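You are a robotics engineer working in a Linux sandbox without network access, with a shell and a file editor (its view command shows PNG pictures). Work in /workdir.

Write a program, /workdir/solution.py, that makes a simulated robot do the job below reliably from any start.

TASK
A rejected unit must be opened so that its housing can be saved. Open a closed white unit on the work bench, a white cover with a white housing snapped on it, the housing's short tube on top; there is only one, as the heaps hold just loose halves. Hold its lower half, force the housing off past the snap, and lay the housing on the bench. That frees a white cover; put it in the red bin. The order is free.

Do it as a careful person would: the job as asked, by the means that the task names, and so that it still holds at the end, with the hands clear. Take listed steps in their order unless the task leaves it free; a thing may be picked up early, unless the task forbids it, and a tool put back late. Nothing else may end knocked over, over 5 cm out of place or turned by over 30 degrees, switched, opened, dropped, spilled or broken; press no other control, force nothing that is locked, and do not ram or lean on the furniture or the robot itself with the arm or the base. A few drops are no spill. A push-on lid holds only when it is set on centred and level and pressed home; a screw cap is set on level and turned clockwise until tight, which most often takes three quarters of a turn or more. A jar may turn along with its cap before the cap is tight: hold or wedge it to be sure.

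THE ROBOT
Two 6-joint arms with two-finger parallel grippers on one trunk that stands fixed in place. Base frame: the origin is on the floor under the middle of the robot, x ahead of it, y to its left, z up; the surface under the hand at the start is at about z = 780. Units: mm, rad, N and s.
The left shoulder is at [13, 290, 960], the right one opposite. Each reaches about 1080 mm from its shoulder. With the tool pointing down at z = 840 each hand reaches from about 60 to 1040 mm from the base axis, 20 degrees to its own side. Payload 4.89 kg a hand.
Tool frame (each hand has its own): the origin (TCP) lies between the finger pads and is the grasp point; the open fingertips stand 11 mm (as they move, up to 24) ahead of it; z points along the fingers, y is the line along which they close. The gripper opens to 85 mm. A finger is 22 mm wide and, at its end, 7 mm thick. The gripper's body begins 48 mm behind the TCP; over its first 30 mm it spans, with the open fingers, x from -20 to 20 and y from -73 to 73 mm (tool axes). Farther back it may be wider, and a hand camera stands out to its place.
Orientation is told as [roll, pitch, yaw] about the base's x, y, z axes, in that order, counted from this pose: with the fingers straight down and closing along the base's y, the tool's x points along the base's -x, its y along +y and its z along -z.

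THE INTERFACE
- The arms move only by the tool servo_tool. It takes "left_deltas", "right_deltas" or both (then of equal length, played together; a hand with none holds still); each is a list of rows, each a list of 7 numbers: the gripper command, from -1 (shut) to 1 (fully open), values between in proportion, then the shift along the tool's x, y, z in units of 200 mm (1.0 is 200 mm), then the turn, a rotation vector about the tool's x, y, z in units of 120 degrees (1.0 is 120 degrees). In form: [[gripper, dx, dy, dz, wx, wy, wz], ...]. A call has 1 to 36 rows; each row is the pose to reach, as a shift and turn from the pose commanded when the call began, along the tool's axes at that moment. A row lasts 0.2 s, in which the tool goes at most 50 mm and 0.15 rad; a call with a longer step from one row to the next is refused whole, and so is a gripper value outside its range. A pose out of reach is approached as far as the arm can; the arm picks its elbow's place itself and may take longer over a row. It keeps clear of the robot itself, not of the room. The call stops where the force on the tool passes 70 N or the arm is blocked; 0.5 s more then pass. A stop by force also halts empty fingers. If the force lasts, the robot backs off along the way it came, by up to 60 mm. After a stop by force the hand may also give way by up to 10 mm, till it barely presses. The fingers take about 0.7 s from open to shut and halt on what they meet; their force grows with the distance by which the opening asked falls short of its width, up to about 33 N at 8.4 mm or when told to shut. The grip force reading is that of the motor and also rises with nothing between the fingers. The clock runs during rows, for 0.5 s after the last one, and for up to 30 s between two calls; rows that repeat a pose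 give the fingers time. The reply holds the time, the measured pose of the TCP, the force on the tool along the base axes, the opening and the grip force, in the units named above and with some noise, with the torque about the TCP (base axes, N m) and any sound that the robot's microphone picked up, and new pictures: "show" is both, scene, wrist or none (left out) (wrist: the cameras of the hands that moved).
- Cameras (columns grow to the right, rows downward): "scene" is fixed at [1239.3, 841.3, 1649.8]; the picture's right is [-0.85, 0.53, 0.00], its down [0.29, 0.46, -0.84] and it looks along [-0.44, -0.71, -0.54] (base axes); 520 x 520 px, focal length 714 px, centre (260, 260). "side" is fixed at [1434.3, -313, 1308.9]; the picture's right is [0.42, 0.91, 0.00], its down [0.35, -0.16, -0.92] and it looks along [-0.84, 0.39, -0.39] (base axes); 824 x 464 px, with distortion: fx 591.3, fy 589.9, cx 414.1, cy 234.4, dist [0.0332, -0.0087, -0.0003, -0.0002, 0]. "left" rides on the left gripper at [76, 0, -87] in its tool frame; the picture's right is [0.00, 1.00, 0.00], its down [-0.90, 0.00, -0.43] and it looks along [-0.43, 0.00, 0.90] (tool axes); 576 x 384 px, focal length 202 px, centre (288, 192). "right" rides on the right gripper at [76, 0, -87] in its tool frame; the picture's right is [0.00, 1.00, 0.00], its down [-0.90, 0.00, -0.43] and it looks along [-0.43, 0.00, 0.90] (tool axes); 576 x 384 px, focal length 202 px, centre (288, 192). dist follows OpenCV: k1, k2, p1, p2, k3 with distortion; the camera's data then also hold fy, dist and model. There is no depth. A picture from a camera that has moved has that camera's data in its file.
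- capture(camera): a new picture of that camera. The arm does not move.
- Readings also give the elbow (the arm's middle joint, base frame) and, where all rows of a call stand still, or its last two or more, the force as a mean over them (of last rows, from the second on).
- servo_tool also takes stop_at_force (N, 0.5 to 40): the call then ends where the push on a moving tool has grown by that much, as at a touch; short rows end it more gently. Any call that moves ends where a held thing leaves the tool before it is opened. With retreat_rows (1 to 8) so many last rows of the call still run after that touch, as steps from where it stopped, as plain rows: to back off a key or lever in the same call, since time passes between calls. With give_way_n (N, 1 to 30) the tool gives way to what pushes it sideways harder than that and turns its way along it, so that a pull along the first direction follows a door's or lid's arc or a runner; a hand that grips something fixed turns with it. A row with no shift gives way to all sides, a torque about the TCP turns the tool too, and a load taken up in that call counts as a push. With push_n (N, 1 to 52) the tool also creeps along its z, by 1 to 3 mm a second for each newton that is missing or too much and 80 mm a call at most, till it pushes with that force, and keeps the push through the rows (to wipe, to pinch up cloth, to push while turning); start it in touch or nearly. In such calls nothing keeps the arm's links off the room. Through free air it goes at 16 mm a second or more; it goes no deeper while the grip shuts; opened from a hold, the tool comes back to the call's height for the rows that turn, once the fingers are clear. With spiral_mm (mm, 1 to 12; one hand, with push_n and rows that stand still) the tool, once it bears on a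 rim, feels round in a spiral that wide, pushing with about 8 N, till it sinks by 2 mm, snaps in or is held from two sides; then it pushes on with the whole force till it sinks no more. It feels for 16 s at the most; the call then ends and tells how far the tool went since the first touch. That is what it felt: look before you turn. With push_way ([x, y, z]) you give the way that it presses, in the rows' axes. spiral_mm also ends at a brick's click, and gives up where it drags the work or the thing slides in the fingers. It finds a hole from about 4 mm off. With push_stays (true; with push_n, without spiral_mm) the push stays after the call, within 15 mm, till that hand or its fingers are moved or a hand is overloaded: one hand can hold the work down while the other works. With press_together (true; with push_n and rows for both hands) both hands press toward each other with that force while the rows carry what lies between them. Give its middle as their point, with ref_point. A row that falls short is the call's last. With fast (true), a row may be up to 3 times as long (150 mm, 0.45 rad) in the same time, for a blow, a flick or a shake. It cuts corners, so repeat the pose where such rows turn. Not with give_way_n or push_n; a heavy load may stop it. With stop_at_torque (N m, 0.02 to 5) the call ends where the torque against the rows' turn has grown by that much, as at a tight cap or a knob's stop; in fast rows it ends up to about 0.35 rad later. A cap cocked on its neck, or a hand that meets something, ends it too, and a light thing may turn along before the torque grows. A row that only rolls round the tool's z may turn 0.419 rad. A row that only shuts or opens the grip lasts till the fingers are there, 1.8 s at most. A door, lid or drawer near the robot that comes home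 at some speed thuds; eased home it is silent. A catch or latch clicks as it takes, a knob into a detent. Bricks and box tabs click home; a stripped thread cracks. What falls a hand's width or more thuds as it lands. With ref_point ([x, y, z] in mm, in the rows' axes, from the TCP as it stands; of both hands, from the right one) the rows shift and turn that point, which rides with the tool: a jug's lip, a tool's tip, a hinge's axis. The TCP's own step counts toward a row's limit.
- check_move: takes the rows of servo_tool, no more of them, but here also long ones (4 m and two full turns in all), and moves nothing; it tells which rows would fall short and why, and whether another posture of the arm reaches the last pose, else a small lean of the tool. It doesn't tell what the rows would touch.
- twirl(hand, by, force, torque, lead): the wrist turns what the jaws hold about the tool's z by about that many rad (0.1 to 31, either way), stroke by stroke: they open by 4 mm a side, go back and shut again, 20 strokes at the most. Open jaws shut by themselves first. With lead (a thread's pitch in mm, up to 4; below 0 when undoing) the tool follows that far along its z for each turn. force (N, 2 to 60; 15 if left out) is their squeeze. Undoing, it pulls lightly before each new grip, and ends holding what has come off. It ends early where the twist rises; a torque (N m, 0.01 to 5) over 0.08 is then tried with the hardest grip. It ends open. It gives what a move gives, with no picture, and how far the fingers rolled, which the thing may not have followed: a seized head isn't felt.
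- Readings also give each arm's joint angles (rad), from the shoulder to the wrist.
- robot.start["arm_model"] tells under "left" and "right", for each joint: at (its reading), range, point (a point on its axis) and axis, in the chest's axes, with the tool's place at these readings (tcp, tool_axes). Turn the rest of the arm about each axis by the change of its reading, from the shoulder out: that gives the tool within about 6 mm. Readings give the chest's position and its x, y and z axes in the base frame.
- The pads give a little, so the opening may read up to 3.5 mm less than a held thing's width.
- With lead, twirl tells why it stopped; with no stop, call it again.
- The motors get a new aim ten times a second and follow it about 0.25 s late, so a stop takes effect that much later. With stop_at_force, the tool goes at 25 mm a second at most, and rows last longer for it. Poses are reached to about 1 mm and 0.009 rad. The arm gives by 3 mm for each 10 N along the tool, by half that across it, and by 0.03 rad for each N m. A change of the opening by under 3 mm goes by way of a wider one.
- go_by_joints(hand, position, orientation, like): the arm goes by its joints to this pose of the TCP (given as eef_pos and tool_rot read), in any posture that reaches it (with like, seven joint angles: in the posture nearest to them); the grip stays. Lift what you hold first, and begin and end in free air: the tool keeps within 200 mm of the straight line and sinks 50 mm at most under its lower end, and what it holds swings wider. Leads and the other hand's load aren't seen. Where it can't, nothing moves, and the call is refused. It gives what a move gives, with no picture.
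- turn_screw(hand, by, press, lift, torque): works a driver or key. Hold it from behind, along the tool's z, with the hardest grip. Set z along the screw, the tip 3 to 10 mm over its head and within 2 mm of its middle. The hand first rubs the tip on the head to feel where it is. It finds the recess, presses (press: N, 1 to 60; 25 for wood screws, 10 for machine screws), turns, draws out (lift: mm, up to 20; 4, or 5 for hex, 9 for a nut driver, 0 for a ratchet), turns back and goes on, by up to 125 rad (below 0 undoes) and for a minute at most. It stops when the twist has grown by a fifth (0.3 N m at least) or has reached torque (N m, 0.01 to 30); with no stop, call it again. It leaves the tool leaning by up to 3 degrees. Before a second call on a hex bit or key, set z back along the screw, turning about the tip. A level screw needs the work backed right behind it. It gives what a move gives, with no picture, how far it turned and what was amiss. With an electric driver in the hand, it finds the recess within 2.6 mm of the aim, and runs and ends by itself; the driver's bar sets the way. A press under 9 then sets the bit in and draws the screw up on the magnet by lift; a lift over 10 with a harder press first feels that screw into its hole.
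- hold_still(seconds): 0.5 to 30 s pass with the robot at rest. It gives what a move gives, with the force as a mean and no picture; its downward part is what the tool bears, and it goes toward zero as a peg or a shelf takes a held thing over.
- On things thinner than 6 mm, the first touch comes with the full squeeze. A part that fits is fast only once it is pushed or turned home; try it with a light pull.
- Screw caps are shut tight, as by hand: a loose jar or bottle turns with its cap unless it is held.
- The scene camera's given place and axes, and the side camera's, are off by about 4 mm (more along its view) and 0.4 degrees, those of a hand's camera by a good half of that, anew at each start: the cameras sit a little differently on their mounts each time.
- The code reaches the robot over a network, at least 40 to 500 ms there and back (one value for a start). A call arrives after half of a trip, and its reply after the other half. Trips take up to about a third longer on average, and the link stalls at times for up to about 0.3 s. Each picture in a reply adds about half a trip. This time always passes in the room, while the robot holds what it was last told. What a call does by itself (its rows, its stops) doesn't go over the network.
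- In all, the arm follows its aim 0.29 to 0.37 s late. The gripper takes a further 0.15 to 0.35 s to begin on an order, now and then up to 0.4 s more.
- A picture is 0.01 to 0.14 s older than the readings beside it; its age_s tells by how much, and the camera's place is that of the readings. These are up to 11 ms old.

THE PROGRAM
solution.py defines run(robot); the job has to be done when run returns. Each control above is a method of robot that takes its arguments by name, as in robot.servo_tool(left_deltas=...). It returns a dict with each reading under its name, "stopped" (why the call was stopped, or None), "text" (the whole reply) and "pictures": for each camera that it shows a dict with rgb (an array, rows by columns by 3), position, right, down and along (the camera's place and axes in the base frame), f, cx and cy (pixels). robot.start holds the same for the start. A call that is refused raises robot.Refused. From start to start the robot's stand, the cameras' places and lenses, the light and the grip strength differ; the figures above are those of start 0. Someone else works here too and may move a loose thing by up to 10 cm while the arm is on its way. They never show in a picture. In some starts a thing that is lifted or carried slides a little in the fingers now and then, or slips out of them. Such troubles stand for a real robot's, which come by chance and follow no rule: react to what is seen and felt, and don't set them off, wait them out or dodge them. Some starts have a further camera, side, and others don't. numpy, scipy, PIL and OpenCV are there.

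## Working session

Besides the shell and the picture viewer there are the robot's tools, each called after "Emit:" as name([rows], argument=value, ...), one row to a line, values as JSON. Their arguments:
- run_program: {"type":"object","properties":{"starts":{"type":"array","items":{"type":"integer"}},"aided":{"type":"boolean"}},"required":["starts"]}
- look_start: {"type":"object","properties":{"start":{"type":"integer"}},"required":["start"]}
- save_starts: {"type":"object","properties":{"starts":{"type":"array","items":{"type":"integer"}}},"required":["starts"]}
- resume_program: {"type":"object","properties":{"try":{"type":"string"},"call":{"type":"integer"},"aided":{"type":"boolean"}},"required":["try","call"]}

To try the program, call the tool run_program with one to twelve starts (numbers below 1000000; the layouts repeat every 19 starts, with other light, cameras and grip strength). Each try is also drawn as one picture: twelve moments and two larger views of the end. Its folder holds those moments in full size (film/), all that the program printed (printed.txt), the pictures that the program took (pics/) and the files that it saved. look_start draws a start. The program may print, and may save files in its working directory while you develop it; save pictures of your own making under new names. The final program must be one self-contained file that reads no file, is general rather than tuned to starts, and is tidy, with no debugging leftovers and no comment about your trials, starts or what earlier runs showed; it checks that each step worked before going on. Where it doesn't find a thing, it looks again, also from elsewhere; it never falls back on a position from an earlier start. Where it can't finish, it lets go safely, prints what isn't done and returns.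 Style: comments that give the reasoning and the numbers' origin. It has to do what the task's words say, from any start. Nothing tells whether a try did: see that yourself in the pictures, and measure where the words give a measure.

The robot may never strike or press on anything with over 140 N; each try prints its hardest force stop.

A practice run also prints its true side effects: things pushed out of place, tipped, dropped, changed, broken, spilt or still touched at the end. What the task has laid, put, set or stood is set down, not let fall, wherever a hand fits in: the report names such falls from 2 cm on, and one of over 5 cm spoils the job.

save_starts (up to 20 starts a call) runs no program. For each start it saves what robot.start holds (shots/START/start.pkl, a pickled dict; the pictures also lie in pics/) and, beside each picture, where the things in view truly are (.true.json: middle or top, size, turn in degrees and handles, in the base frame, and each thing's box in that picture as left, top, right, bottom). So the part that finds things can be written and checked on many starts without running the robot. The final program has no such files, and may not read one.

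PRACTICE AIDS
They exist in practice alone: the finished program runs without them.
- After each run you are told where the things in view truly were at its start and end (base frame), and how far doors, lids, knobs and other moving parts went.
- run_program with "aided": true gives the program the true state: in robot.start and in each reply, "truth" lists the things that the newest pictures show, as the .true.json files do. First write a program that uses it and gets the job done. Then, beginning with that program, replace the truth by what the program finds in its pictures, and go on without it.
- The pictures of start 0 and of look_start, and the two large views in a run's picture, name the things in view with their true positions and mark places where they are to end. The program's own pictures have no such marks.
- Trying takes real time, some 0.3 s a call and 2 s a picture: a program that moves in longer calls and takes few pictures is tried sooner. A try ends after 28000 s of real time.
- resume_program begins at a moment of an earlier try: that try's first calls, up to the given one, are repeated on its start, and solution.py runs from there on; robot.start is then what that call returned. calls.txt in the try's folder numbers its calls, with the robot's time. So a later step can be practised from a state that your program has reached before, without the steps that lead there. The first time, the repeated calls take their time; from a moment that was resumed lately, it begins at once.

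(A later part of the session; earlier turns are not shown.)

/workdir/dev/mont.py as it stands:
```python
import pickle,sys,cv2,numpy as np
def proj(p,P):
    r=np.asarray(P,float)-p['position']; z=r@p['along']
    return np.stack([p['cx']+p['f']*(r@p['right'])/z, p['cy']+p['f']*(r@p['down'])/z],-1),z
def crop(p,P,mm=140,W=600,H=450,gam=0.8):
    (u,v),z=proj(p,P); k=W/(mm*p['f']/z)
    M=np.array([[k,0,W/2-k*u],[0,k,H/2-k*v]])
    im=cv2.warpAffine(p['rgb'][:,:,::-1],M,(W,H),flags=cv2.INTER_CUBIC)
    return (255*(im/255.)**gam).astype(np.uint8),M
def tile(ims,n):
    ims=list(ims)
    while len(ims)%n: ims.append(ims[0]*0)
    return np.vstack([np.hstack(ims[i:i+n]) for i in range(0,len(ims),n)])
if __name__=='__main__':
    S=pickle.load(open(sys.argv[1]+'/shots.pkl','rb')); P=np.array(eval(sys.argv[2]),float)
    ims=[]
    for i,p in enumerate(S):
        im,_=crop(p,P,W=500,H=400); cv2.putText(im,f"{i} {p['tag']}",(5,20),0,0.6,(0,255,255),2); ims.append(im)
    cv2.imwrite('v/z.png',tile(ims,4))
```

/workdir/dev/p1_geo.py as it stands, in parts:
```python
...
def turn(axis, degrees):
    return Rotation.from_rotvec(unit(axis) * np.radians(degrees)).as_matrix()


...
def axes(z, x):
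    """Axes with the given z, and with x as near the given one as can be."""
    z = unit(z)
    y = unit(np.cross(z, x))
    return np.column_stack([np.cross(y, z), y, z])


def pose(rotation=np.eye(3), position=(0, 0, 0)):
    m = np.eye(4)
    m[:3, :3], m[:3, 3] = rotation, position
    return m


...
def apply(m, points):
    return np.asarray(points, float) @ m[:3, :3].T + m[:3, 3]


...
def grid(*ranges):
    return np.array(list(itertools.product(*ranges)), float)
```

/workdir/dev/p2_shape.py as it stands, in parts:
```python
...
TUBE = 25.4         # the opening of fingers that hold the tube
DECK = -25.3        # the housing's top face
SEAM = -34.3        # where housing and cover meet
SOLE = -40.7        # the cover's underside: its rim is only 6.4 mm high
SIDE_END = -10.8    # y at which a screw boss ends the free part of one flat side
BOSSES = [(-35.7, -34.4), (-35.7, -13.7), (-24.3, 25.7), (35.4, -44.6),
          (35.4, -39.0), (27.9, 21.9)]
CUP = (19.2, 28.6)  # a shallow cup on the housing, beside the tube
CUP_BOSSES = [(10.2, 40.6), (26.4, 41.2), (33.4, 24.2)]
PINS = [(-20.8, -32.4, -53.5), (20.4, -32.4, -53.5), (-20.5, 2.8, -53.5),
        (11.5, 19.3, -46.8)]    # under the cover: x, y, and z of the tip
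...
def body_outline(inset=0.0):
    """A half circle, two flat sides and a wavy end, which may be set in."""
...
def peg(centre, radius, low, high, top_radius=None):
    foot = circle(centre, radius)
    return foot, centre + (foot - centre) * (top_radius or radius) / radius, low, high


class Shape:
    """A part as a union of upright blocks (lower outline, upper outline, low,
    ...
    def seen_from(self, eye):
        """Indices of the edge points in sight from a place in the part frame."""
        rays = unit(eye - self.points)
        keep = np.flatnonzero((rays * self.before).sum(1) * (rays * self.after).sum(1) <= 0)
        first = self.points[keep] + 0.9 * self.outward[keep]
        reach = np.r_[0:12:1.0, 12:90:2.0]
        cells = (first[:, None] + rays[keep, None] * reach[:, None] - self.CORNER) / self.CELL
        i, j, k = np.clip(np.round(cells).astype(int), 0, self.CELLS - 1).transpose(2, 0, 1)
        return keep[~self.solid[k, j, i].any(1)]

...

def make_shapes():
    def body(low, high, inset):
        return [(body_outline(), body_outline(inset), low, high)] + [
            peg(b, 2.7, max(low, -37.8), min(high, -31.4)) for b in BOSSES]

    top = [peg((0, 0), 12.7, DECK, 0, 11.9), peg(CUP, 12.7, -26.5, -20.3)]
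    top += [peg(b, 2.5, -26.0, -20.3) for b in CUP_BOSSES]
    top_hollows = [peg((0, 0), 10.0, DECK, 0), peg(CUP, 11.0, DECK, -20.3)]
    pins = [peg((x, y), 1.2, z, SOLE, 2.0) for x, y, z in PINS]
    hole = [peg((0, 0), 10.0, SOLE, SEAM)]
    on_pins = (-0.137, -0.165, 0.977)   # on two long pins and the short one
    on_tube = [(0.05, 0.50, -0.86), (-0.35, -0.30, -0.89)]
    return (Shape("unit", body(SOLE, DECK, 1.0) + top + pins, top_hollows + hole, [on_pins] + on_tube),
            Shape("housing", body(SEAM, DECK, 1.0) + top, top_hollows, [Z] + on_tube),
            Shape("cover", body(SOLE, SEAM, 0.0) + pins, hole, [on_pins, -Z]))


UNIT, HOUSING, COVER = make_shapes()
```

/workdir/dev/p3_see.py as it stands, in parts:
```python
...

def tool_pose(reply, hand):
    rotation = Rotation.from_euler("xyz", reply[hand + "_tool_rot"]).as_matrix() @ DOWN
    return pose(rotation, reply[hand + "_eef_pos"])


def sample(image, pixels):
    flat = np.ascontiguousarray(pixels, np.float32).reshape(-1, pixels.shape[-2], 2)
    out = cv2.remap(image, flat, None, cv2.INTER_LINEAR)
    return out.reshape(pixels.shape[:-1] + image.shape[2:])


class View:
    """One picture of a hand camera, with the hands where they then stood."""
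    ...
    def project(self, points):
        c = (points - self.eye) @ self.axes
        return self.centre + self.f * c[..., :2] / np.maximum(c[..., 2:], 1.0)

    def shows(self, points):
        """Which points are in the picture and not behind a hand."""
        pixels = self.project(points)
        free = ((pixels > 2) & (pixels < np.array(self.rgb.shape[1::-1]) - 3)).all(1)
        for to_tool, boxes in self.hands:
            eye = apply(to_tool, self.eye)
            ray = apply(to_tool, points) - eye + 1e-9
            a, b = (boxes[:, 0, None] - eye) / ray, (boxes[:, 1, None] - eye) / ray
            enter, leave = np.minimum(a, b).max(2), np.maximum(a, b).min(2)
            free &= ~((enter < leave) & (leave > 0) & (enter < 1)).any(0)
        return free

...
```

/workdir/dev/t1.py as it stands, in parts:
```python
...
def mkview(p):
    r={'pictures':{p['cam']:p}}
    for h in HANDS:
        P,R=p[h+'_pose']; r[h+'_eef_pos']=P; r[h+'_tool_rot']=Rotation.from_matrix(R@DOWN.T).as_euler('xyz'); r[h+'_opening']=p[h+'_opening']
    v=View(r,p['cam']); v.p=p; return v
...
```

```bash
cd /workdir; python3 - <<'EOF'
s=open('dev/p2_shape.py').read()
s=s.replace("DECK = -25.3 ","DECK = -25.5 ").replace("SEAM = -34.3 ","SEAM = -34.4 ").replace("SOLE = -40.7        # the cover's underside: its rim is only 6.4 mm high","SOLE = -40.6        # the cover's underside: its rim is only 6 mm high")
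s=s.replace("CUP = (19.2, 28.6)","CUP = (19.4, 28.8)").replace("-53.5","-53.2")
a=s.index("def make_shapes"); b=s.index("    on_pins =")
s=s[:a]+'''def make_shapes():
    def bosses(low, high):
        return [peg(b, 2.7, low, high) for b in BOSSES]

    def slot(x):
        side = np.linspace(-26.4, -20.4, 4)
        ring = np.vstack([np.c_[np.full(4, x + 0.9), side], np.c_[np.full(4, x - 0.9), side[::-1]]])
        return ring, ring, DECK - 1, DECK

    top = [(body_outline(), body_outline(0.5), SEAM, DECK),
           peg((0, 0), 13.0, DECK, 0, 12.3), peg(CUP, 13.0, -28.0, -19.8)]
    top += [peg(b, 2.5, -26.5, -19.8) for b in CUP_BOSSES]
    top_hollows = [peg((0, 0), 10.5, DECK, 0), peg(CUP, 11.4, -24.0, -19.8), slot(-29.4), slot(29.2)]
    bottom = [(body_outline(11.0), body_outline(), SOLE, SEAM)]     # chamfered at the wavy end
    bottom += [peg((x, y), 1.2, z, SOLE, 2.0) for x, y, z in PINS]
    hole = [peg((0, 0), 9.6, SOLE, SEAM)]
'''+s[b:]
a=s.index('    return (Shape("unit"'); b=s.index("UNIT, HOUSING, COVER =")
s=s[:a]+'''    return (Shape("unit", top + bottom + bosses(-37.2, -30.8), top_hollows + hole, [on_pins] + on_tube),
            Shape("housing", top + bosses(SEAM, -30.8), top_hollows, [Z] + on_tube),
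            Shape("cover", bottom + bosses(-37.2, SEAM), hole, [on_pins, -Z]))


'''+s[b:]
# joined walls: the seam is flush, so it is no edge on the closed unit
s=s.replace("first = self.points[keep] + 0.9 * self.outward[keep]","first = self.points[keep] + 0.9 * self.outward[keep]")
open('dev/p2_shape.py','w').write(s)

s=open('dev/p3_see.py').read()
s=s.replace('''    def shows(self, points):
        """Which points are in the picture and not behind a hand."""''','''    def shows(self, points, laden=()):
        """Which points are in the picture and not behind a hand, nor behind
        what the laden hands hold."""''')
s=s.replace('''        for to_tool, boxes in self.hands:
''','''        for hand, (to_tool, boxes) in zip(HANDS, self.hands):
            if hand in laden:
                boxes = np.concatenate([boxes, LOAD_BOXES[hand]])
''')
s=s.replace('''def tool_pose(reply, hand):''','''# Room for a part in the fingers: the left hand holds the cover edgewise, the
# right hand holds the tube with the body across it.
LOAD_BOXES = {"left": [([-35, -44, -30], [35, 44, 70])], "right": [([-55, -45, 12], [60, 45, 62])]}


def tool_pose(reply, hand):''')
open('dev/p3_see.py','w').write(s)
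EOF
cat > dev/p4_room.py <<'EOF'
def largest(mask, weight=None):
    labels, count = ndimage.label(mask)
    if not count:
        return mask
    sizes = ndimage.sum(mask if weight is None else weight, labels, range(1, count + 1))
    return labels == 1 + np.argmax(sizes)


def hull_of(points, size):
    out = np.zeros(size, np.uint8)
    if len(points) > 2:
        corners = cv2.convexHull(np.round(16 * np.clip(points, -2000, 2000)).astype(np.int32))
        cv2.fillConvexPoly(out, corners, 1, shift=4)
    return out > 0


def hull(mask):
    return hull_of(np.argwhere(mask)[:, ::-1], mask.shape)


class BenchMap:
    """The pictures laid flat on the bench plane, within the arms' reach."""

    CELL = 4.0

    def __init__(self, views, laden=()):
        self.xy = np.stack(np.meshgrid(np.arange(200, 1150, self.CELL), np.arange(-700, 700, self.CELL),
                                       indexing="ij"), -1)
        size = self.xy.shape[:2]
        points = np.dstack([self.xy, np.full(size, BENCH + 10)])
        nearest = np.full(size, np.inf)
        green, busy, self.standout = np.zeros(size, bool), np.ones(size, bool), np.zeros(size)
        for view in views:
            seen = view.shows(points.reshape(-1, 3), laden).reshape(size)
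            rgb = sample(view.rgb, view.project(points))
            distance = np.where(seen, np.linalg.norm(points - view.eye, axis=2), np.inf)
            use, nearest = distance < nearest, np.minimum(distance, nearest)
            # Glare and stains on the mat fade softly; things and the bench's
            # edge stand out sharply, by over a tenth of the brightness a cell.
            level = np.log(rgb + 25)
            steps = np.hypot(*np.gradient(level, axis=(0, 1))).max(2)
            busy[use] = (steps > 0.1)[use]
            green[use] = (rgb[..., 1] > 1.12 * rgb[..., 0] + 2)[use] & (rgb[..., 2] < 1.6 * rgb[..., 1])[use]
            # A lone part fills a 50 mm square with white and little of a 130 mm one.
            white = np.where(seen, level.min(2), np.median(level.min(2)[seen & green]) if green[seen].any() else 0)
            contrast = ndimage.uniform_filter(white, 13) - ndimage.uniform_filter(white, 33)
            self.standout[use] = contrast[use]
        mat = largest(~busy, green)
        self.bench = hull(mat & green)
        self.room = ndimage.distance_transform_edt(np.pad(mat & self.bench, 1))[1:-1, 1:-1] * self.CELL
        self.mat = mat

    def white_spots(self):
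        """Places on the bench where a lone white part may lie, the likeliest first."""
        peaks = (self.standout == ndimage.maximum_filter(self.standout, 15)) & (self.standout > 0.2)
        peaks &= ndimage.binary_dilation(self.bench, iterations=5)
        return list(self.xy[peaks][np.argsort(-self.standout[peaks])])

    def clear_spot(self, near, enough, least, avoid=()):
        """A place near the given one with free bench all round, or None.  Up to
        'enough', a millimetre of room is worth going five farther."""
        room = self.room
        for xy in avoid:
            room = np.minimum(room, np.linalg.norm(self.xy - xy, axis=2))
        merit = 5 * np.minimum(room, enough) - np.linalg.norm(self.xy - near, axis=2)
        best = np.unravel_index(np.where(room >= least, merit, -np.inf).argmax(), room.shape)
        return self.xy[best] if room[best] >= least else None


BIN = np.array([235.0, 150.0, 125.0])   # the bin's length, width and height
BIN_FLOOR = BENCH + 5


def find_bin(views, laden=()):
    """The bin's pose (x along it, away from the robot), or None: a box of its
    size is moved over the bench till its outline matches the largest red patch."""
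    corners = grid([-0.5, 0.5], [-0.5, 0.5], [0, 1]) * BIN
    evidence, guesses = [], []
    for view in views:
        r, g, b = view.rgb[::2, ::2].transpose(2, 0, 1)
        red = largest(ndimage.binary_opening((r > 1.75 * g + 4) & (r > 1.6 * b + 4)))
        if red.sum() < 150:
            continue
        pixels = 2.0 * np.indices(red.shape).reshape(2, -1).T[:, ::-1]
        rays = np.c_[(pixels - view.centre) / view.f, np.ones(len(pixels))] @ view.axes.T
        points = view.eye + rays * ((BENCH + BIN[2] / 2 - view.eye[2]) / np.minimum(rays[:, 2:], -0.05))
        seen = view.shows(points, laden).reshape(red.shape)
        evidence.append((view, np.where(hull(red), 1.0, -1.0 * seen)))
        guesses.append(np.median(points[red.ravel()], axis=0)[:2])
    if not evidence:
        return None

    def misfit(p):
        box = apply(pose(turn(Z, p[2]), [p[0], p[1], BENCH]), corners)
        return -sum(votes[hull_of(view.project(box) / 2, votes.shape)].sum() for view, votes in evidence)

    firsts = sorted((np.r_[g, yaw] for g in guesses for yaw in range(-90, 90, 30)), key=misfit)[:4]
    best = min((optimize.minimize(misfit, p, method="Nelder-Mead", options={
        "initial_simplex": p + np.r_[[np.zeros(3)], np.diag([30, 30, 15])], "xatol": 0.3, "fatol": 2})
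        for p in firsts), key=lambda r: r.fun)
    if -best.fun < 0.7 * sum((votes > 0).sum() for _, votes in evidence):
        return None
    x, y, yaw = best.x
    return pose(turn(Z, (yaw + 90) % 180 - 90), [x, y, BENCH])


EOF
cat > dev/t3.py <<'EOF'
import json
exec(open('dev/t1.py').read().split("if __name__")[0]); exec(open('dev/p4_room.py').read())
ims=[]
for i in range(19):
    s=pickle.load(open(f'shots/{i}/start.pkl','rb'))
    bx=[t for c in('left','right','scene') for t in json.load(open(f'shots/{i}/pics/000_{c}.true.json'))['things'] if t['name']=='reject bin'][0]['centre'][0]
    vs=[View(s,h) for h in HANDS]; t=time.time(); m=BenchMap(vs); t1=time.time()-t; sp=m.white_spots()
    b=find_bin(vs[:1]); t2=time.time()-t
    val=sorted(m.standout[(m.standout == ndimage.maximum_filter(m.standout, 15))&m.bench])[::-1][:3]
    w=m.clear_spot([sp[0][0]-40,-30],150,90)
    print(i,[tuple((p-[bx-305,-147]).astype(int).tolist()) for p in sp[:3]],np.array(val),'work',w-[bx-305,0],'bin',None if b is None else (b[:2,3]-[bx,115],round(np.degrees(np.arctan2(b[1,0],b[0,0])),1)),round(t1,1),round(t2,1))
    im=np.dstack([m.bench*80,np.clip(m.room*1.5,0,255),np.clip(m.standout*300,0,255)]).astype(np.uint8); ims.append(im)
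cv2.imwrite('v/z.png',tile(ims[:15],5))
for k in (2,3):
    p=pickle.load(open('runs/005_start0/shots.pkl','rb'))[k]; print(find_bin([mkview(p)],['left']))
EOF
python3 dev/t3.py
```

```text
0 [(287, 703), (11, -21), (175, 3)] [0.6  0.6  0.45] work [-25.  84.] bin (array([ 4.8 , -0.69]), np.float64(-1.0)) 0.8 1.0
1 [(9, -21), (277, 699), (241, -293)] [0.71 0.54 0.54] work [-11.  12.] bin (array([ 34.29, -13.26]), np.float64(1.3)) 0.7 1.0
2 [(271, 703), (11, -17), (283, 491)] [0.69 0.6  0.54] work [-25.  80.] bin (array([ 9.36, -0.23]), np.float64(1.4)) 0.7 1.1
3 [(11, -17), (239, -301), (287, 707)] [0.68 0.6  0.55] work [-25.  64.] bin (array([12.04, -5.13]), np.float64(2.4)) 0.8 1.1
4 [(9, -21), (281, 695), (177, 3)] [0.62 0.56 0.48] work [-23.  84.] bin (array([10.22, -1.05]), np.float64(1.0)) 0.7 1.0
5 [(275, 699), (271, 511), (335, 511)] [0.85 0.7  0.65] work [-33.  40.] bin (array([ 6.26, -2.46]), np.float64(0.6)) 0.6 0.9
6 [(287, 703), (11, -21), (179, 3)] [0.64 0.62 0.48] work [-21.  88.] bin (array([27.28,  2.11]), np.float64(7.0)) 0.6 0.9
7 [(9, -13), (233, -277), (281, 715)] [0.62 0.57 0.48] work [-23.  80.] bin (array([20.7 , -3.18]), np.float64(2.7)) 0.7 1.0
8 [(275, 699), (247, -289), (351, -81)] [0.72 0.69 0.63] work [-25.  60.] bin (array([12.58, -1.51]), np.float64(-0.7)) 0.6 0.8
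9 [(15, -17), (287, 707), (179, 3)] [0.68 0.62 0.52] work [-29.  44.] bin (array([15.38,  0.14]), np.float64(2.3)) 0.6 0.9
10 [(301, 523), (5, -17), (265, 707)] [0.63 0.62 0.59] work [-27.  72.] bin (array([ 9.2 , -2.69]), np.float64(1.1)) 0.6 0.9
11 [(351, 111), (267, 707), (299, 527)] [0.72 0.65 0.61] work [-25.  72.] bin (array([ 7.66, -0.77]), np.float64(2.3)) 0.6 0.9
12 [(9, -21), (285, 703), (301, 527)] [0.63 0.57 0.56] work [-23.  92.] bin (array([ 8.04, -0.89]), np.float64(2.4)) 0.6 0.8
13 [(283, 695), (7, -13), (251, -229)] [0.67 0.63 0.63] work [-37. 136.] bin (array([ 9.16, -4.31]), np.float64(0.8)) 0.6 0.8
14 [(257, -253), (9, -21), (297, 523)] [0.68 0.66 0.57] work [-31.  64.] bin (array([14.13, -7.52]), np.float64(-1.5)) 0.6 0.9
15 [(279, 695), (351, 87), (11, -21)] [0.74 0.67 0.59] work [-9. 76.] bin (array([ 8.69, -5.18]), np.float64(-0.5)) 0.6 0.8
16 [(367, -85), (283, 699), (367, 79)] [0.67 0.67 0.66] work [-29.  84.] bin (array([10.58,  3.86]), np.float64(0.6)) 0.6 0.9
17 [(275, 707), (295, 519), (11, -17)] [0.68 0.65 0.64] work [-1. 76.] bin (array([11.57, -4.33]), np.float64(1.1)) 0.6 0.8
18 [(279, 703), (7, -21), (355, 19)] [0.7  0.65 0.6 ] work [-29. 160.] bin (array([16.49, -4.15]), np.float64(1.0)) 0.6 0.9
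[[  1.     0.01   0.   951.52]
 [ -0.01   1.     0.   114.54]
 [  0.     0.     1.   780.  ]
 [  0.     0.     0.     1.  ]]
[[  1.     0.     0.   950.32]
 [ -0.     1.     0.   115.14]
 [  0.     0.     1.   780.  ]
 [  0.     0.     0.     1.  ]]
```

View /workdir/v/z.png

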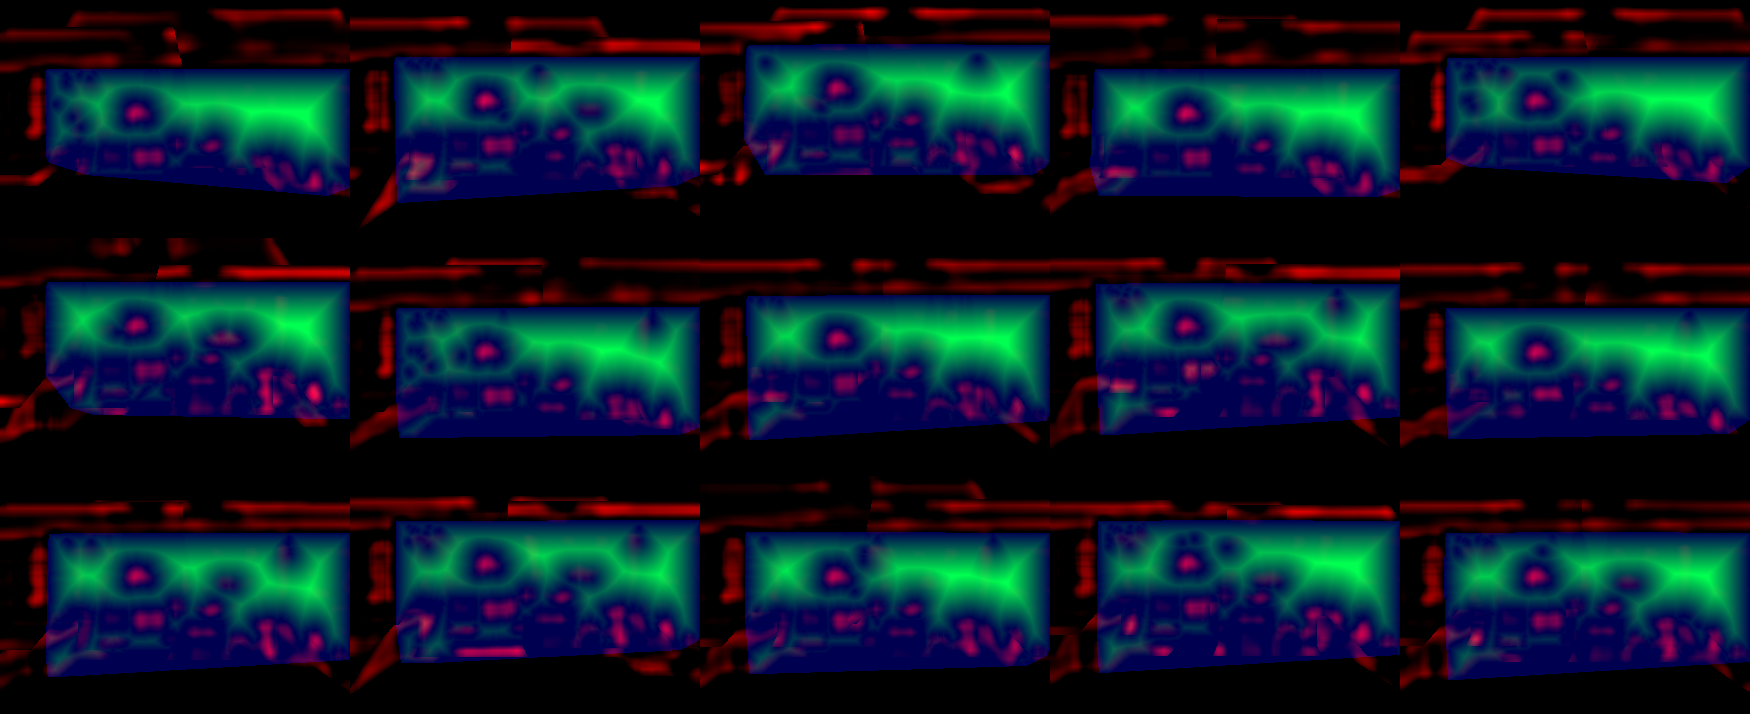

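```bash
cd /workdir; ls; ls dev; cat dev/p1_geo.py dev/p2_shape.py
```

```text
dev
pics
runs
shots
solution.py
start0
v
ba.py
e1.py
e2.py
e3.py
e4.py
e5.py
e6.py
lib.py
mont.py
p1_geo.py
p2_shape.py
p3_see.py
p4_room.py
rect.py
t1.py
t2.py
t3.py
tri.py
views.pkl
vs.py
"""Open the rejected unit: save its housing, put its cover in the red bin.

The right hand lifts the unit by the housing's tube and tips it by 45 degrees,
low over a clear part of the bench.  The left hand pinches the cover's rim from
the side and the right hand draws the housing off.  The housing is laid on the
bench and the cover is set down on the floor of the bin.

The parts are located by fitting their edges in the hand cameras' pictures.
Units are mm, N and degrees; a pose is a 4 x 4 matrix in the base frame.
"""
import itertools

import cv2
import numpy as np
from scipy import ndimage, optimize
from scipy.spatial.transform import Rotation

X, Y, Z = np.eye(3)
BENCH = 780.0                       # height of the bench top, as given
DOWN = np.diag([-1.0, 1.0, -1.0])   # tool axes at roll = pitch = yaw = 0
HANDS = ("left", "right")


# ---------------------------------------------------------------- geometry

def unit(v):
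    v = np.asarray(v, float)
    return v / np.maximum(np.linalg.norm(v, axis=-1, keepdims=True), 1e-9)


def turn(axis, degrees):
    return Rotation.from_rotvec(unit(axis) * np.radians(degrees)).as_matrix()


def angle(a, b):
    """Degrees between two directions."""
    return np.degrees(np.arccos(np.clip(unit(a) @ unit(b), -1, 1)))


def axes(z, x):
    """Axes with the given z, and with x as near the given one as can be."""
    z = unit(z)
    y = unit(np.cross(z, x))
    return np.column_stack([np.cross(y, z), y, z])


def pose(rotation=np.eye(3), position=(0, 0, 0)):
    m = np.eye(4)
    m[:3, :3], m[:3, 3] = rotation, position
    return m


def shifted(m, by):
    return pose(m[:3, :3], m[:3, 3] + by)


def apply(m, points):
    return np.asarray(points, float) @ m[:3, :3].T + m[:3, 3]


def inverse(m):
    return pose(m[:3, :3].T, -m[:3, :3].T @ m[:3, 3])


def gap(a, b):
    """Distance and angle between two poses."""
    spin = Rotation.from_matrix(a[:3, :3].T @ b[:3, :3]).magnitude()
    return np.linalg.norm(a[:3, 3] - b[:3, 3]), np.degrees(spin)


def grid(*ranges):
    return np.array(list(itertools.product(*ranges)), float)


# ---------------------------------------------------------------- the parts
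# Part frame: the origin is the middle of the tube's mouth, z points out of the
# tube, y toward the body's round end, x across its two flat sides.  The sizes
# were triangulated from close pictures of the parts.

WIDTH = 64.0        # across the flat sides, alike for housing and cover
TUBE = 25.4         # the opening of fingers that hold the tube
DECK = -25.5        # the housing's top face
SEAM = -34.4        # where housing and cover meet
SOLE = -40.6        # the cover's underside: its rim is only 6 mm high
SIDE_END = -10.8    # y at which a screw boss ends the free part of one flat side
BOSSES = [(-35.7, -34.4), (-35.7, -13.7), (-24.3, 25.7), (35.4, -44.6),
          (35.4, -39.0), (27.9, 21.9)]
CUP = (19.4, 28.8)  # a shallow cup on the housing, beside the tube
CUP_BOSSES = [(10.2, 40.6), (26.4, 41.2), (33.4, 24.2)]
PINS = [(-20.8, -32.4, -53.2), (20.4, -32.4, -53.2), (-20.5, 2.8, -53.2),
        (11.5, 19.3, -46.8)]    # under the cover: x, y, and z of the tip


def circle(centre, radius):
    a = np.linspace(0, 2 * np.pi, max(8, int(2.5 * radius)), endpoint=False)
    return np.asarray(centre) + radius * np.column_stack([np.cos(a), np.sin(a)])


def body_outline(inset=0.0):
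    """A half circle, two flat sides and a wavy end, which may be set in."""
    a = np.linspace(0, np.pi, 41)
    r = WIDTH / 2
    x = np.linspace(-r, r, 27)
    y = np.interp(x, [-32, -28, -22, -15, -8, 0, 15, 21, 26, 32],
                  [-35.5, -39.5, -42.3, -44.2, -45.2, -45.6, -45.2, -46, -47.6, -49.7]) + inset
    return np.vstack([r * np.column_stack([np.cos(a), np.sin(a)]),
                      np.linspace([-r, 0], [-r, y[0]], 15)[1:-1],
                      np.column_stack([x, y]),
                      np.linspace([r, y[-1]], [r, 0], 21)[1:-1]])


def peg(centre, radius, low, high, top_radius=None):
    foot = circle(centre, radius)
    return foot, centre + (foot - centre) * (top_radius or radius) / radius, low, high


class Shape:
    """A part as a union of upright blocks (lower outline, upper outline, low,
    high) less some hollows, with points along the edges that a camera may see."""

    CELL = 0.5
    CORNER = np.array([-45.0, -56.0, -58.0])
    CELLS = np.array([180, 210, 124])

    def __init__(self, name, blocks, hollows, rests):
        self.name = name
        self.rests = unit(rests)    # the ways it can lie: 'up' in the part frame
        self.solid = np.zeros(self.CELLS[::-1], np.uint8)
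        edges = []
        for sign, group in ((1, blocks), (-1, hollows)):
            for lower, upper, low, high in group:
                self._fill(lower, upper, low, high, sign > 0)
                edges += self._edges(lower, upper, low, high, sign)
        self.points, self.along, self.outward, self.before, self.after = (
            np.concatenate(e) for e in zip(*edges))
        self.middle = (self.points.min(0) + self.points.max(0)) / 2

    def _fill(self, lower, upper, low, high, value):
        for k in range(self.CELLS[2]):
            t = (self.CORNER[2] + k * self.CELL - low) / (high - low)
            if 0 <= t <= 1:
                cells = (lower + t * (upper - lower) - self.CORNER[:2]) / self.CELL
                cv2.fillPoly(self.solid[k], [np.round(cells).astype(np.int32)], int(value))

    @staticmethod
    def _edges(lower, upper, low, high, sign):
        """Rims always show as edges.  An upright line shows only where the wall
        turns away from the eye, so the normals before and after it are kept."""
        n = len(lower)
        foot, head = np.c_[lower, np.full(n, low)], np.c_[upper, np.full(n, high)]
        never = np.zeros((n, 3))
        edges = []
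        for rim, up in ((foot, -Z), (head, Z)):
            along = unit(np.roll(rim, -1, 0) - np.roll(rim, 1, 0))
            edges.append((rim, along, sign * np.cross(along, Z) + up, never, never))
        if sign > 0:
            after = np.cross(unit(np.roll(foot, -1, 0) - foot), Z)
            before = np.roll(after, 1, 0)
            for z in np.arange(low + 1.5, high - 1, 2.5):
                line = foot + (head - foot) * (z - low) / (high - low)
                edges.append((line, unit(head - foot), unit(before + after), before, after))
        return edges

    def seen_from(self, eye):
        """Indices of the edge points in sight from a place in the part frame."""
        rays = unit(eye - self.points)
        keep = np.flatnonzero((rays * self.before).sum(1) * (rays * self.after).sum(1) <= 0)
        first = self.points[keep] + 0.9 * self.outward[keep]
        reach = np.r_[0:12:1.0, 12:90:2.0]
        cells = (first[:, None] + rays[keep, None] * reach[:, None] - self.CORNER) / self.CELL
        i, j, k = np.clip(np.round(cells).astype(int), 0, self.CELLS - 1).transpose(2, 0, 1)
        return keep[~self.solid[k, j, i].any(1)]

    def resting(self, up, yaw, xy):
        """Its pose lying on the bench, with its middle over xy."""
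        rotation = turn(Z, yaw) @ axes(up, X).T
        x, y, _ = rotation @ self.middle
        return pose(rotation, [xy[0] - x, xy[1] - y, BENCH - (self.points @ up).min()])


def make_shapes():
    def bosses(low, high):
        return [peg(b, 2.7, low, high) for b in BOSSES]

    def slot(x):
        side = np.linspace(-26.4, -20.4, 4)
        ring = np.vstack([np.c_[np.full(4, x + 0.9), side], np.c_[np.full(4, x - 0.9), side[::-1]]])
        return ring, ring, DECK - 1, DECK

    top = [(body_outline(), body_outline(0.5), SEAM, DECK),
           peg((0, 0), 13.0, DECK, 0, 12.3), peg(CUP, 13.0, -28.0, -19.8)]
    top += [peg(b, 2.5, -26.5, -19.8) for b in CUP_BOSSES]
    top_hollows = [peg((0, 0), 10.5, DECK, 0), peg(CUP, 11.4, -24.0, -19.8), slot(-29.4), slot(29.2)]
    bottom = [(body_outline(11.0), body_outline(), SOLE, SEAM)]     # chamfered at the wavy end
    bottom += [peg((x, y), 1.2, z, SOLE, 2.0) for x, y, z in PINS]
    hole = [peg((0, 0), 9.6, SOLE, SEAM)]
    on_pins = (-0.137, -0.165, 0.977)   # on two long pins and the short one
    on_tube = [(0.05, 0.50, -0.86), (-0.35, -0.30, -0.89)]
    return (Shape("unit", top + bottom + bosses(-37.2, -30.8), top_hollows + hole, [on_pins] + on_tube),
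            Shape("housing", top + bosses(SEAM, -30.8), top_hollows, [Z] + on_tube),
            Shape("cover", bottom + bosses(-37.2, SEAM), hole, [on_pins, -Z]))


UNIT, HOUSING, COVER = make_shapes()
```

```bash
cd /workdir; cat dev/p3_see.py dev/p4_room.py
```

```text
# ---------------------------------------------------------------- seeing

def fingertips(opening):
    """How far the fingertips stand ahead of the TCP.  They swing on 57 mm
    links, from the given 24 mm when shut to 11 mm when fully open."""
    return np.sqrt(57.15 ** 2 - (opening / 2 - 6.2) ** 2) - 33.15


def hand_boxes(opening):
    """Boxes round the pads, the finger links and the body, in the tool frame."""
    w, tip = opening / 2, fingertips(opening)
    boxes = [([-38, -45, -200], [38, 45, -48])]
    for s in (-1, 1):
        boxes += [([-12, s * (w - 1), -40], [12, s * (w + 9), tip + 1]),
                  ([-9, s * (w + 5), -40], [9, s * (w + 15), tip - 4]),
                  ([-20, s * min(w, 12), -60], [20, s * (w + 40), tip - 48]),
                  ([-15, s * w, -60], [15, s * (w + 25), tip - 36])]
    return np.array(boxes, float)


# Room for a part in the fingers: the left hand holds the cover edgewise, the
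# right hand holds the tube with the body across it.
LOAD_BOXES = {"left": [([-35, -44, -30], [35, 44, 70])], "right": [([-55, -45, 12], [60, 45, 62])]}


def tool_pose(reply, hand):
    rotation = Rotation.from_euler("xyz", reply[hand + "_tool_rot"]).as_matrix() @ DOWN
    return pose(rotation, reply[hand + "_eef_pos"])


def sample(image, pixels):
    flat = np.ascontiguousarray(pixels, np.float32).reshape(-1, pixels.shape[-2], 2)
    out = cv2.remap(image, flat, None, cv2.INTER_LINEAR)
    return out.reshape(pixels.shape[:-1] + image.shape[2:])


class View:
    """One picture of a hand camera, with the hands where they then stood."""

    def __init__(self, reply, camera):
        p = reply["pictures"][camera]
        self.camera = camera
        self.eye = np.array(p["position"], float)
        self.axes = np.column_stack([p["right"], p["down"], p["along"]])
        self.f, self.centre = p["f"], np.array([p["cx"], p["cy"]]) - 0.5
        self.hands = [(inverse(tool_pose(reply, h)), hand_boxes(reply[h + "_opening"])) for h in HANDS]
        self.rgb = cv2.GaussianBlur(p["rgb"].astype(np.float32), (0, 0), 0.7)
        # White and the green bench differ most in red.  Dividing by the local
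        # brightness makes the contrast the same in light and in shade.
        red = self.rgb[..., 0]
        gy, gx = np.gradient(red) / (cv2.GaussianBlur(red, (0, 0), 8) + 25)
        self.slope = np.dstack([gx, gy])
        # Edge direction as a doubled angle, of length near 1 at any clear edge.
        self.grain = np.dstack([gx * gx - gy * gy, 2 * gx * gy]) / (gx * gx + gy * gy + 0.03 ** 2)[..., None]

    def project(self, points):
        c = (points - self.eye) @ self.axes
        return self.centre + self.f * c[..., :2] / np.maximum(c[..., 2:], 1.0)

    def shows(self, points, laden=()):
        """Which points are in the picture and not behind a hand, nor behind
        what the laden hands hold."""
        pixels = self.project(points)
        free = ((pixels > 2) & (pixels < np.array(self.rgb.shape[1::-1]) - 3)).all(1)
        for hand, (to_tool, boxes) in zip(HANDS, self.hands):
            if hand in laden:
                boxes = np.concatenate([boxes, LOAD_BOXES[hand]])
            eye = apply(to_tool, self.eye)
            ray = apply(to_tool, points) - eye + 1e-9
            a, b = (boxes[:, 0, None] - eye) / ray, (boxes[:, 1, None] - eye) / ray
            enter, leave = np.minimum(a, b).max(2), np.maximum(a, b).min(2)
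            free &= ~((enter < leave) & (leave > 0) & (enter < 1)).any(0)
        return free

    def edges(self, shape, at):
        """The shape's edge points in sight at a pose, and their normals in the picture."""
        seen = shape.seen_from(apply(inverse(at), self.eye))
        seen = seen[self.shows(apply(at, shape.points[seen]))]
        points = apply(at, shape.points[seen])
        along = self.project(points + shape.along[seen] @ at[:3, :3].T) - self.project(points)
        return points, unit(along[:, ::-1] * [1, -1])


def agreement(grain, pixels, normals):
    """Per point, 1 where the picture has an edge running as the model's does."""
    nx, ny = normals.T
    return (sample(grain, pixels) * np.column_stack([nx * nx - ny * ny, 2 * nx * ny])).sum(-1)


def refine(shape, views, at, reaches=(7, 5, 4, 3, 2, 2, 2)):
    """Draw the shape's edges onto the pictures' edges, looking so many pixels
    to each side.  Each camera may be off its given place by the 2 mm stated
    (1.3 mm an axis).  Returns the pose and the mean agreement there."""
    cameras = sorted({v.camera for v in views})
    off = np.zeros((len(cameras), 3))
    for reach in reaches:
        middle = apply(at, shape.middle)
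        normal = np.diag([1 / 8 ** 2] * 3 + [1 / 0.15 ** 2] * 3 + [25 / 1.3 ** 2] * off.size)
        pull = -normal @ np.r_[np.zeros(6), off.ravel()]
        for view in views:
            c = cameras.index(view.camera)
            points, normals = view.edges(shape, shifted(at, view.axes @ off[c]))
            if len(points) < 10:
                continue
            steps = np.arange(-reach, reach + 0.1, 0.25)
            pixels = view.project(points)
            slope = sample(view.slope, pixels[:, None] + normals[:, None] * steps[:, None])
            across = np.abs((slope * normals[:, None]).sum(2))
            strength = np.maximum(2 * across - np.linalg.norm(slope, axis=2), 0)
            best = (np.sqrt(strength) * np.exp(-0.5 * (steps / (1.5 * reach)) ** 2)).argmax(1)
            miss, found = steps[best], strength[np.arange(len(best)), best]
            weight = found ** 2 / (found ** 2 + 0.04 ** 2) / (1 + (miss / (0.4 * reach)) ** 2)
            rate = np.column_stack([((view.project(points + e) - pixels) * normals).sum(1) for e in np.eye(3)])
            jacobian = np.zeros((len(points), len(pull)))
            jacobian[:, :6] = np.c_[rate, np.cross(points - middle, rate)]
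            jacobian[:, 6 + 3 * c:9 + 3 * c] = rate @ view.axes
            normal += jacobian.T @ (jacobian * weight[:, None])
            pull += jacobian.T @ (miss * weight)
        step = np.linalg.solve(normal, pull)
        spin = Rotation.from_rotvec(step[3:6]).as_matrix()
        at = pose(spin, middle + step[:3] - spin @ middle) @ at
        off += step[6:].reshape(-1, 3)
    marks = [np.zeros(10)]      # so that a shape all but out of sight scores low
    for view in views:
        points, normals = view.edges(shape, shifted(at, view.axes @ off[cameras.index(view.camera)]))
        if len(points):
            marks.append(agreement(view.grain, view.project(points), normals))
    return at, np.concatenate(marks).mean()


def search(shape, views, guesses, shifts, keep=5):
    """Try every guess at every shift on blurred edges, then refine the best few."""
    blurred = [cv2.GaussianBlur(v.grain, (0, 0), 2.0) for v in views]
    ranked = []
    for guess in guesses:
        total, count = np.zeros(len(shifts)), 10
        for view, grain in zip(views, blurred):
            points, normals = view.edges(shape, guess)
            if len(points):
                total += agreement(grain, view.project(points + shifts[:, None]), normals).sum(1)
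                count += len(points)
        ranked.append((total.max() / count, shifted(guess, shifts[total.argmax()])))
    ranked.sort(key=lambda r: -r[0])
    return max((refine(shape, views, at) for _, at in ranked[:keep]), key=lambda r: r[1])


def largest(mask, weight=None):
    labels, count = ndimage.label(mask)
    if not count:
        return mask
    sizes = ndimage.sum(mask if weight is None else weight, labels, range(1, count + 1))
    return labels == 1 + np.argmax(sizes)


def hull_of(points, size):
    out = np.zeros(size, np.uint8)
    if len(points) > 2:
        corners = cv2.convexHull(np.round(16 * np.clip(points, -2000, 2000)).astype(np.int32))
        cv2.fillConvexPoly(out, corners, 1, shift=4)
    return out > 0


def hull(mask):
    return hull_of(np.argwhere(mask)[:, ::-1], mask.shape)


class BenchMap:
    """The pictures laid flat on the bench plane, within the arms' reach."""

    CELL = 4.0

    def __init__(self, views, laden=()):
        self.xy = np.stack(np.meshgrid(np.arange(200, 1150, self.CELL), np.arange(-700, 700, self.CELL),
                                       indexing="ij"), -1)
        size = self.xy.shape[:2]
        points = np.dstack([self.xy, np.full(size, BENCH + 10)])
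        nearest = np.full(size, np.inf)
        green, busy, self.standout = np.zeros(size, bool), np.ones(size, bool), np.zeros(size)
        for view in views:
            seen = view.shows(points.reshape(-1, 3), laden).reshape(size)
            rgb = sample(view.rgb, view.project(points))
            distance = np.where(seen, np.linalg.norm(points - view.eye, axis=2), np.inf)
            use, nearest = distance < nearest, np.minimum(distance, nearest)
            # Glare and stains on the mat fade softly; things and the bench's
            # edge stand out sharply, by over a tenth of the brightness a cell.
            level = np.log(rgb + 25)
            steps = np.hypot(*np.gradient(level, axis=(0, 1))).max(2)
            busy[use] = (steps > 0.1)[use]
            green[use] = (rgb[..., 1] > 1.12 * rgb[..., 0] + 2)[use] & (rgb[..., 2] < 1.6 * rgb[..., 1])[use]
            # A lone part fills a 50 mm square with white and little of a 130 mm one.
            white = np.where(seen, level.min(2), np.median(level.min(2)[seen & green]) if green[seen].any() else 0)
            contrast = ndimage.uniform_filter(white, 13) - ndimage.uniform_filter(white, 33)
            self.standout[use] = contrast[use]
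        mat = largest(~busy, green)
        self.bench = hull(mat & green)
        self.room = ndimage.distance_transform_edt(np.pad(mat & self.bench, 1))[1:-1, 1:-1] * self.CELL
        self.mat = mat

    def white_spots(self):
        """Places on the bench where a lone white part may lie, the likeliest first."""
        peaks = (self.standout == ndimage.maximum_filter(self.standout, 15)) & (self.standout > 0.2)
        peaks &= ndimage.binary_dilation(self.bench, iterations=5)
        return list(self.xy[peaks][np.argsort(-self.standout[peaks])])

    def clear_spot(self, near, enough, least, avoid=()):
        """A place near the given one with free bench all round, or None.  Up to
        'enough', a millimetre of room is worth going five farther."""
        room = self.room
        for xy in avoid:
            room = np.minimum(room, np.linalg.norm(self.xy - xy, axis=2))
        merit = 5 * np.minimum(room, enough) - np.linalg.norm(self.xy - near, axis=2)
        best = np.unravel_index(np.where(room >= least, merit, -np.inf).argmax(), room.shape)
        return self.xy[best] if room[best] >= least else None


BIN = np.array([235.0, 150.0, 125.0])   # the bin's length, width and height
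BIN_FLOOR = BENCH + 5


def find_bin(views, laden=()):
    """The bin's pose (x along it, away from the robot), or None: a box of its
    size is moved over the bench till its outline matches the largest red patch."""
    corners = grid([-0.5, 0.5], [-0.5, 0.5], [0, 1]) * BIN
    evidence, guesses = [], []
    for view in views:
        r, g, b = view.rgb[::2, ::2].transpose(2, 0, 1)
        red = largest(ndimage.binary_opening((r > 1.75 * g + 4) & (r > 1.6 * b + 4)))
        if red.sum() < 150:
            continue
        pixels = 2.0 * np.indices(red.shape).reshape(2, -1).T[:, ::-1]
        rays = np.c_[(pixels - view.centre) / view.f, np.ones(len(pixels))] @ view.axes.T
        points = view.eye + rays * ((BENCH + BIN[2] / 2 - view.eye[2]) / np.minimum(rays[:, 2:], -0.05))
        seen = view.shows(points, laden).reshape(red.shape)
        evidence.append((view, np.where(hull(red), 1.0, -1.0 * seen)))
        guesses.append(np.median(points[red.ravel()], axis=0)[:2])
    if not evidence:
        return None

    def misfit(p):
        box = apply(pose(turn(Z, p[2]), [p[0], p[1], BENCH]), corners)
        return -sum(votes[hull_of(view.project(box) / 2, votes.shape)].sum() for view, votes in evidence)

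    firsts = sorted((np.r_[g, yaw] for g in guesses for yaw in range(-90, 90, 30)), key=misfit)[:4]
    best = min((optimize.minimize(misfit, p, method="Nelder-Mead", options={
        "initial_simplex": p + np.r_[[np.zeros(3)], np.diag([30, 30, 15])], "xatol": 0.3, "fatol": 2})
        for p in firsts), key=lambda r: r.fun)
    if -best.fun < 0.7 * sum((votes > 0).sum() for _, votes in evidence):
        return None
    x, y, yaw = best.x
    return pose(turn(Z, (yaw + 90) % 180 - 90), [x, y, BENCH])
```

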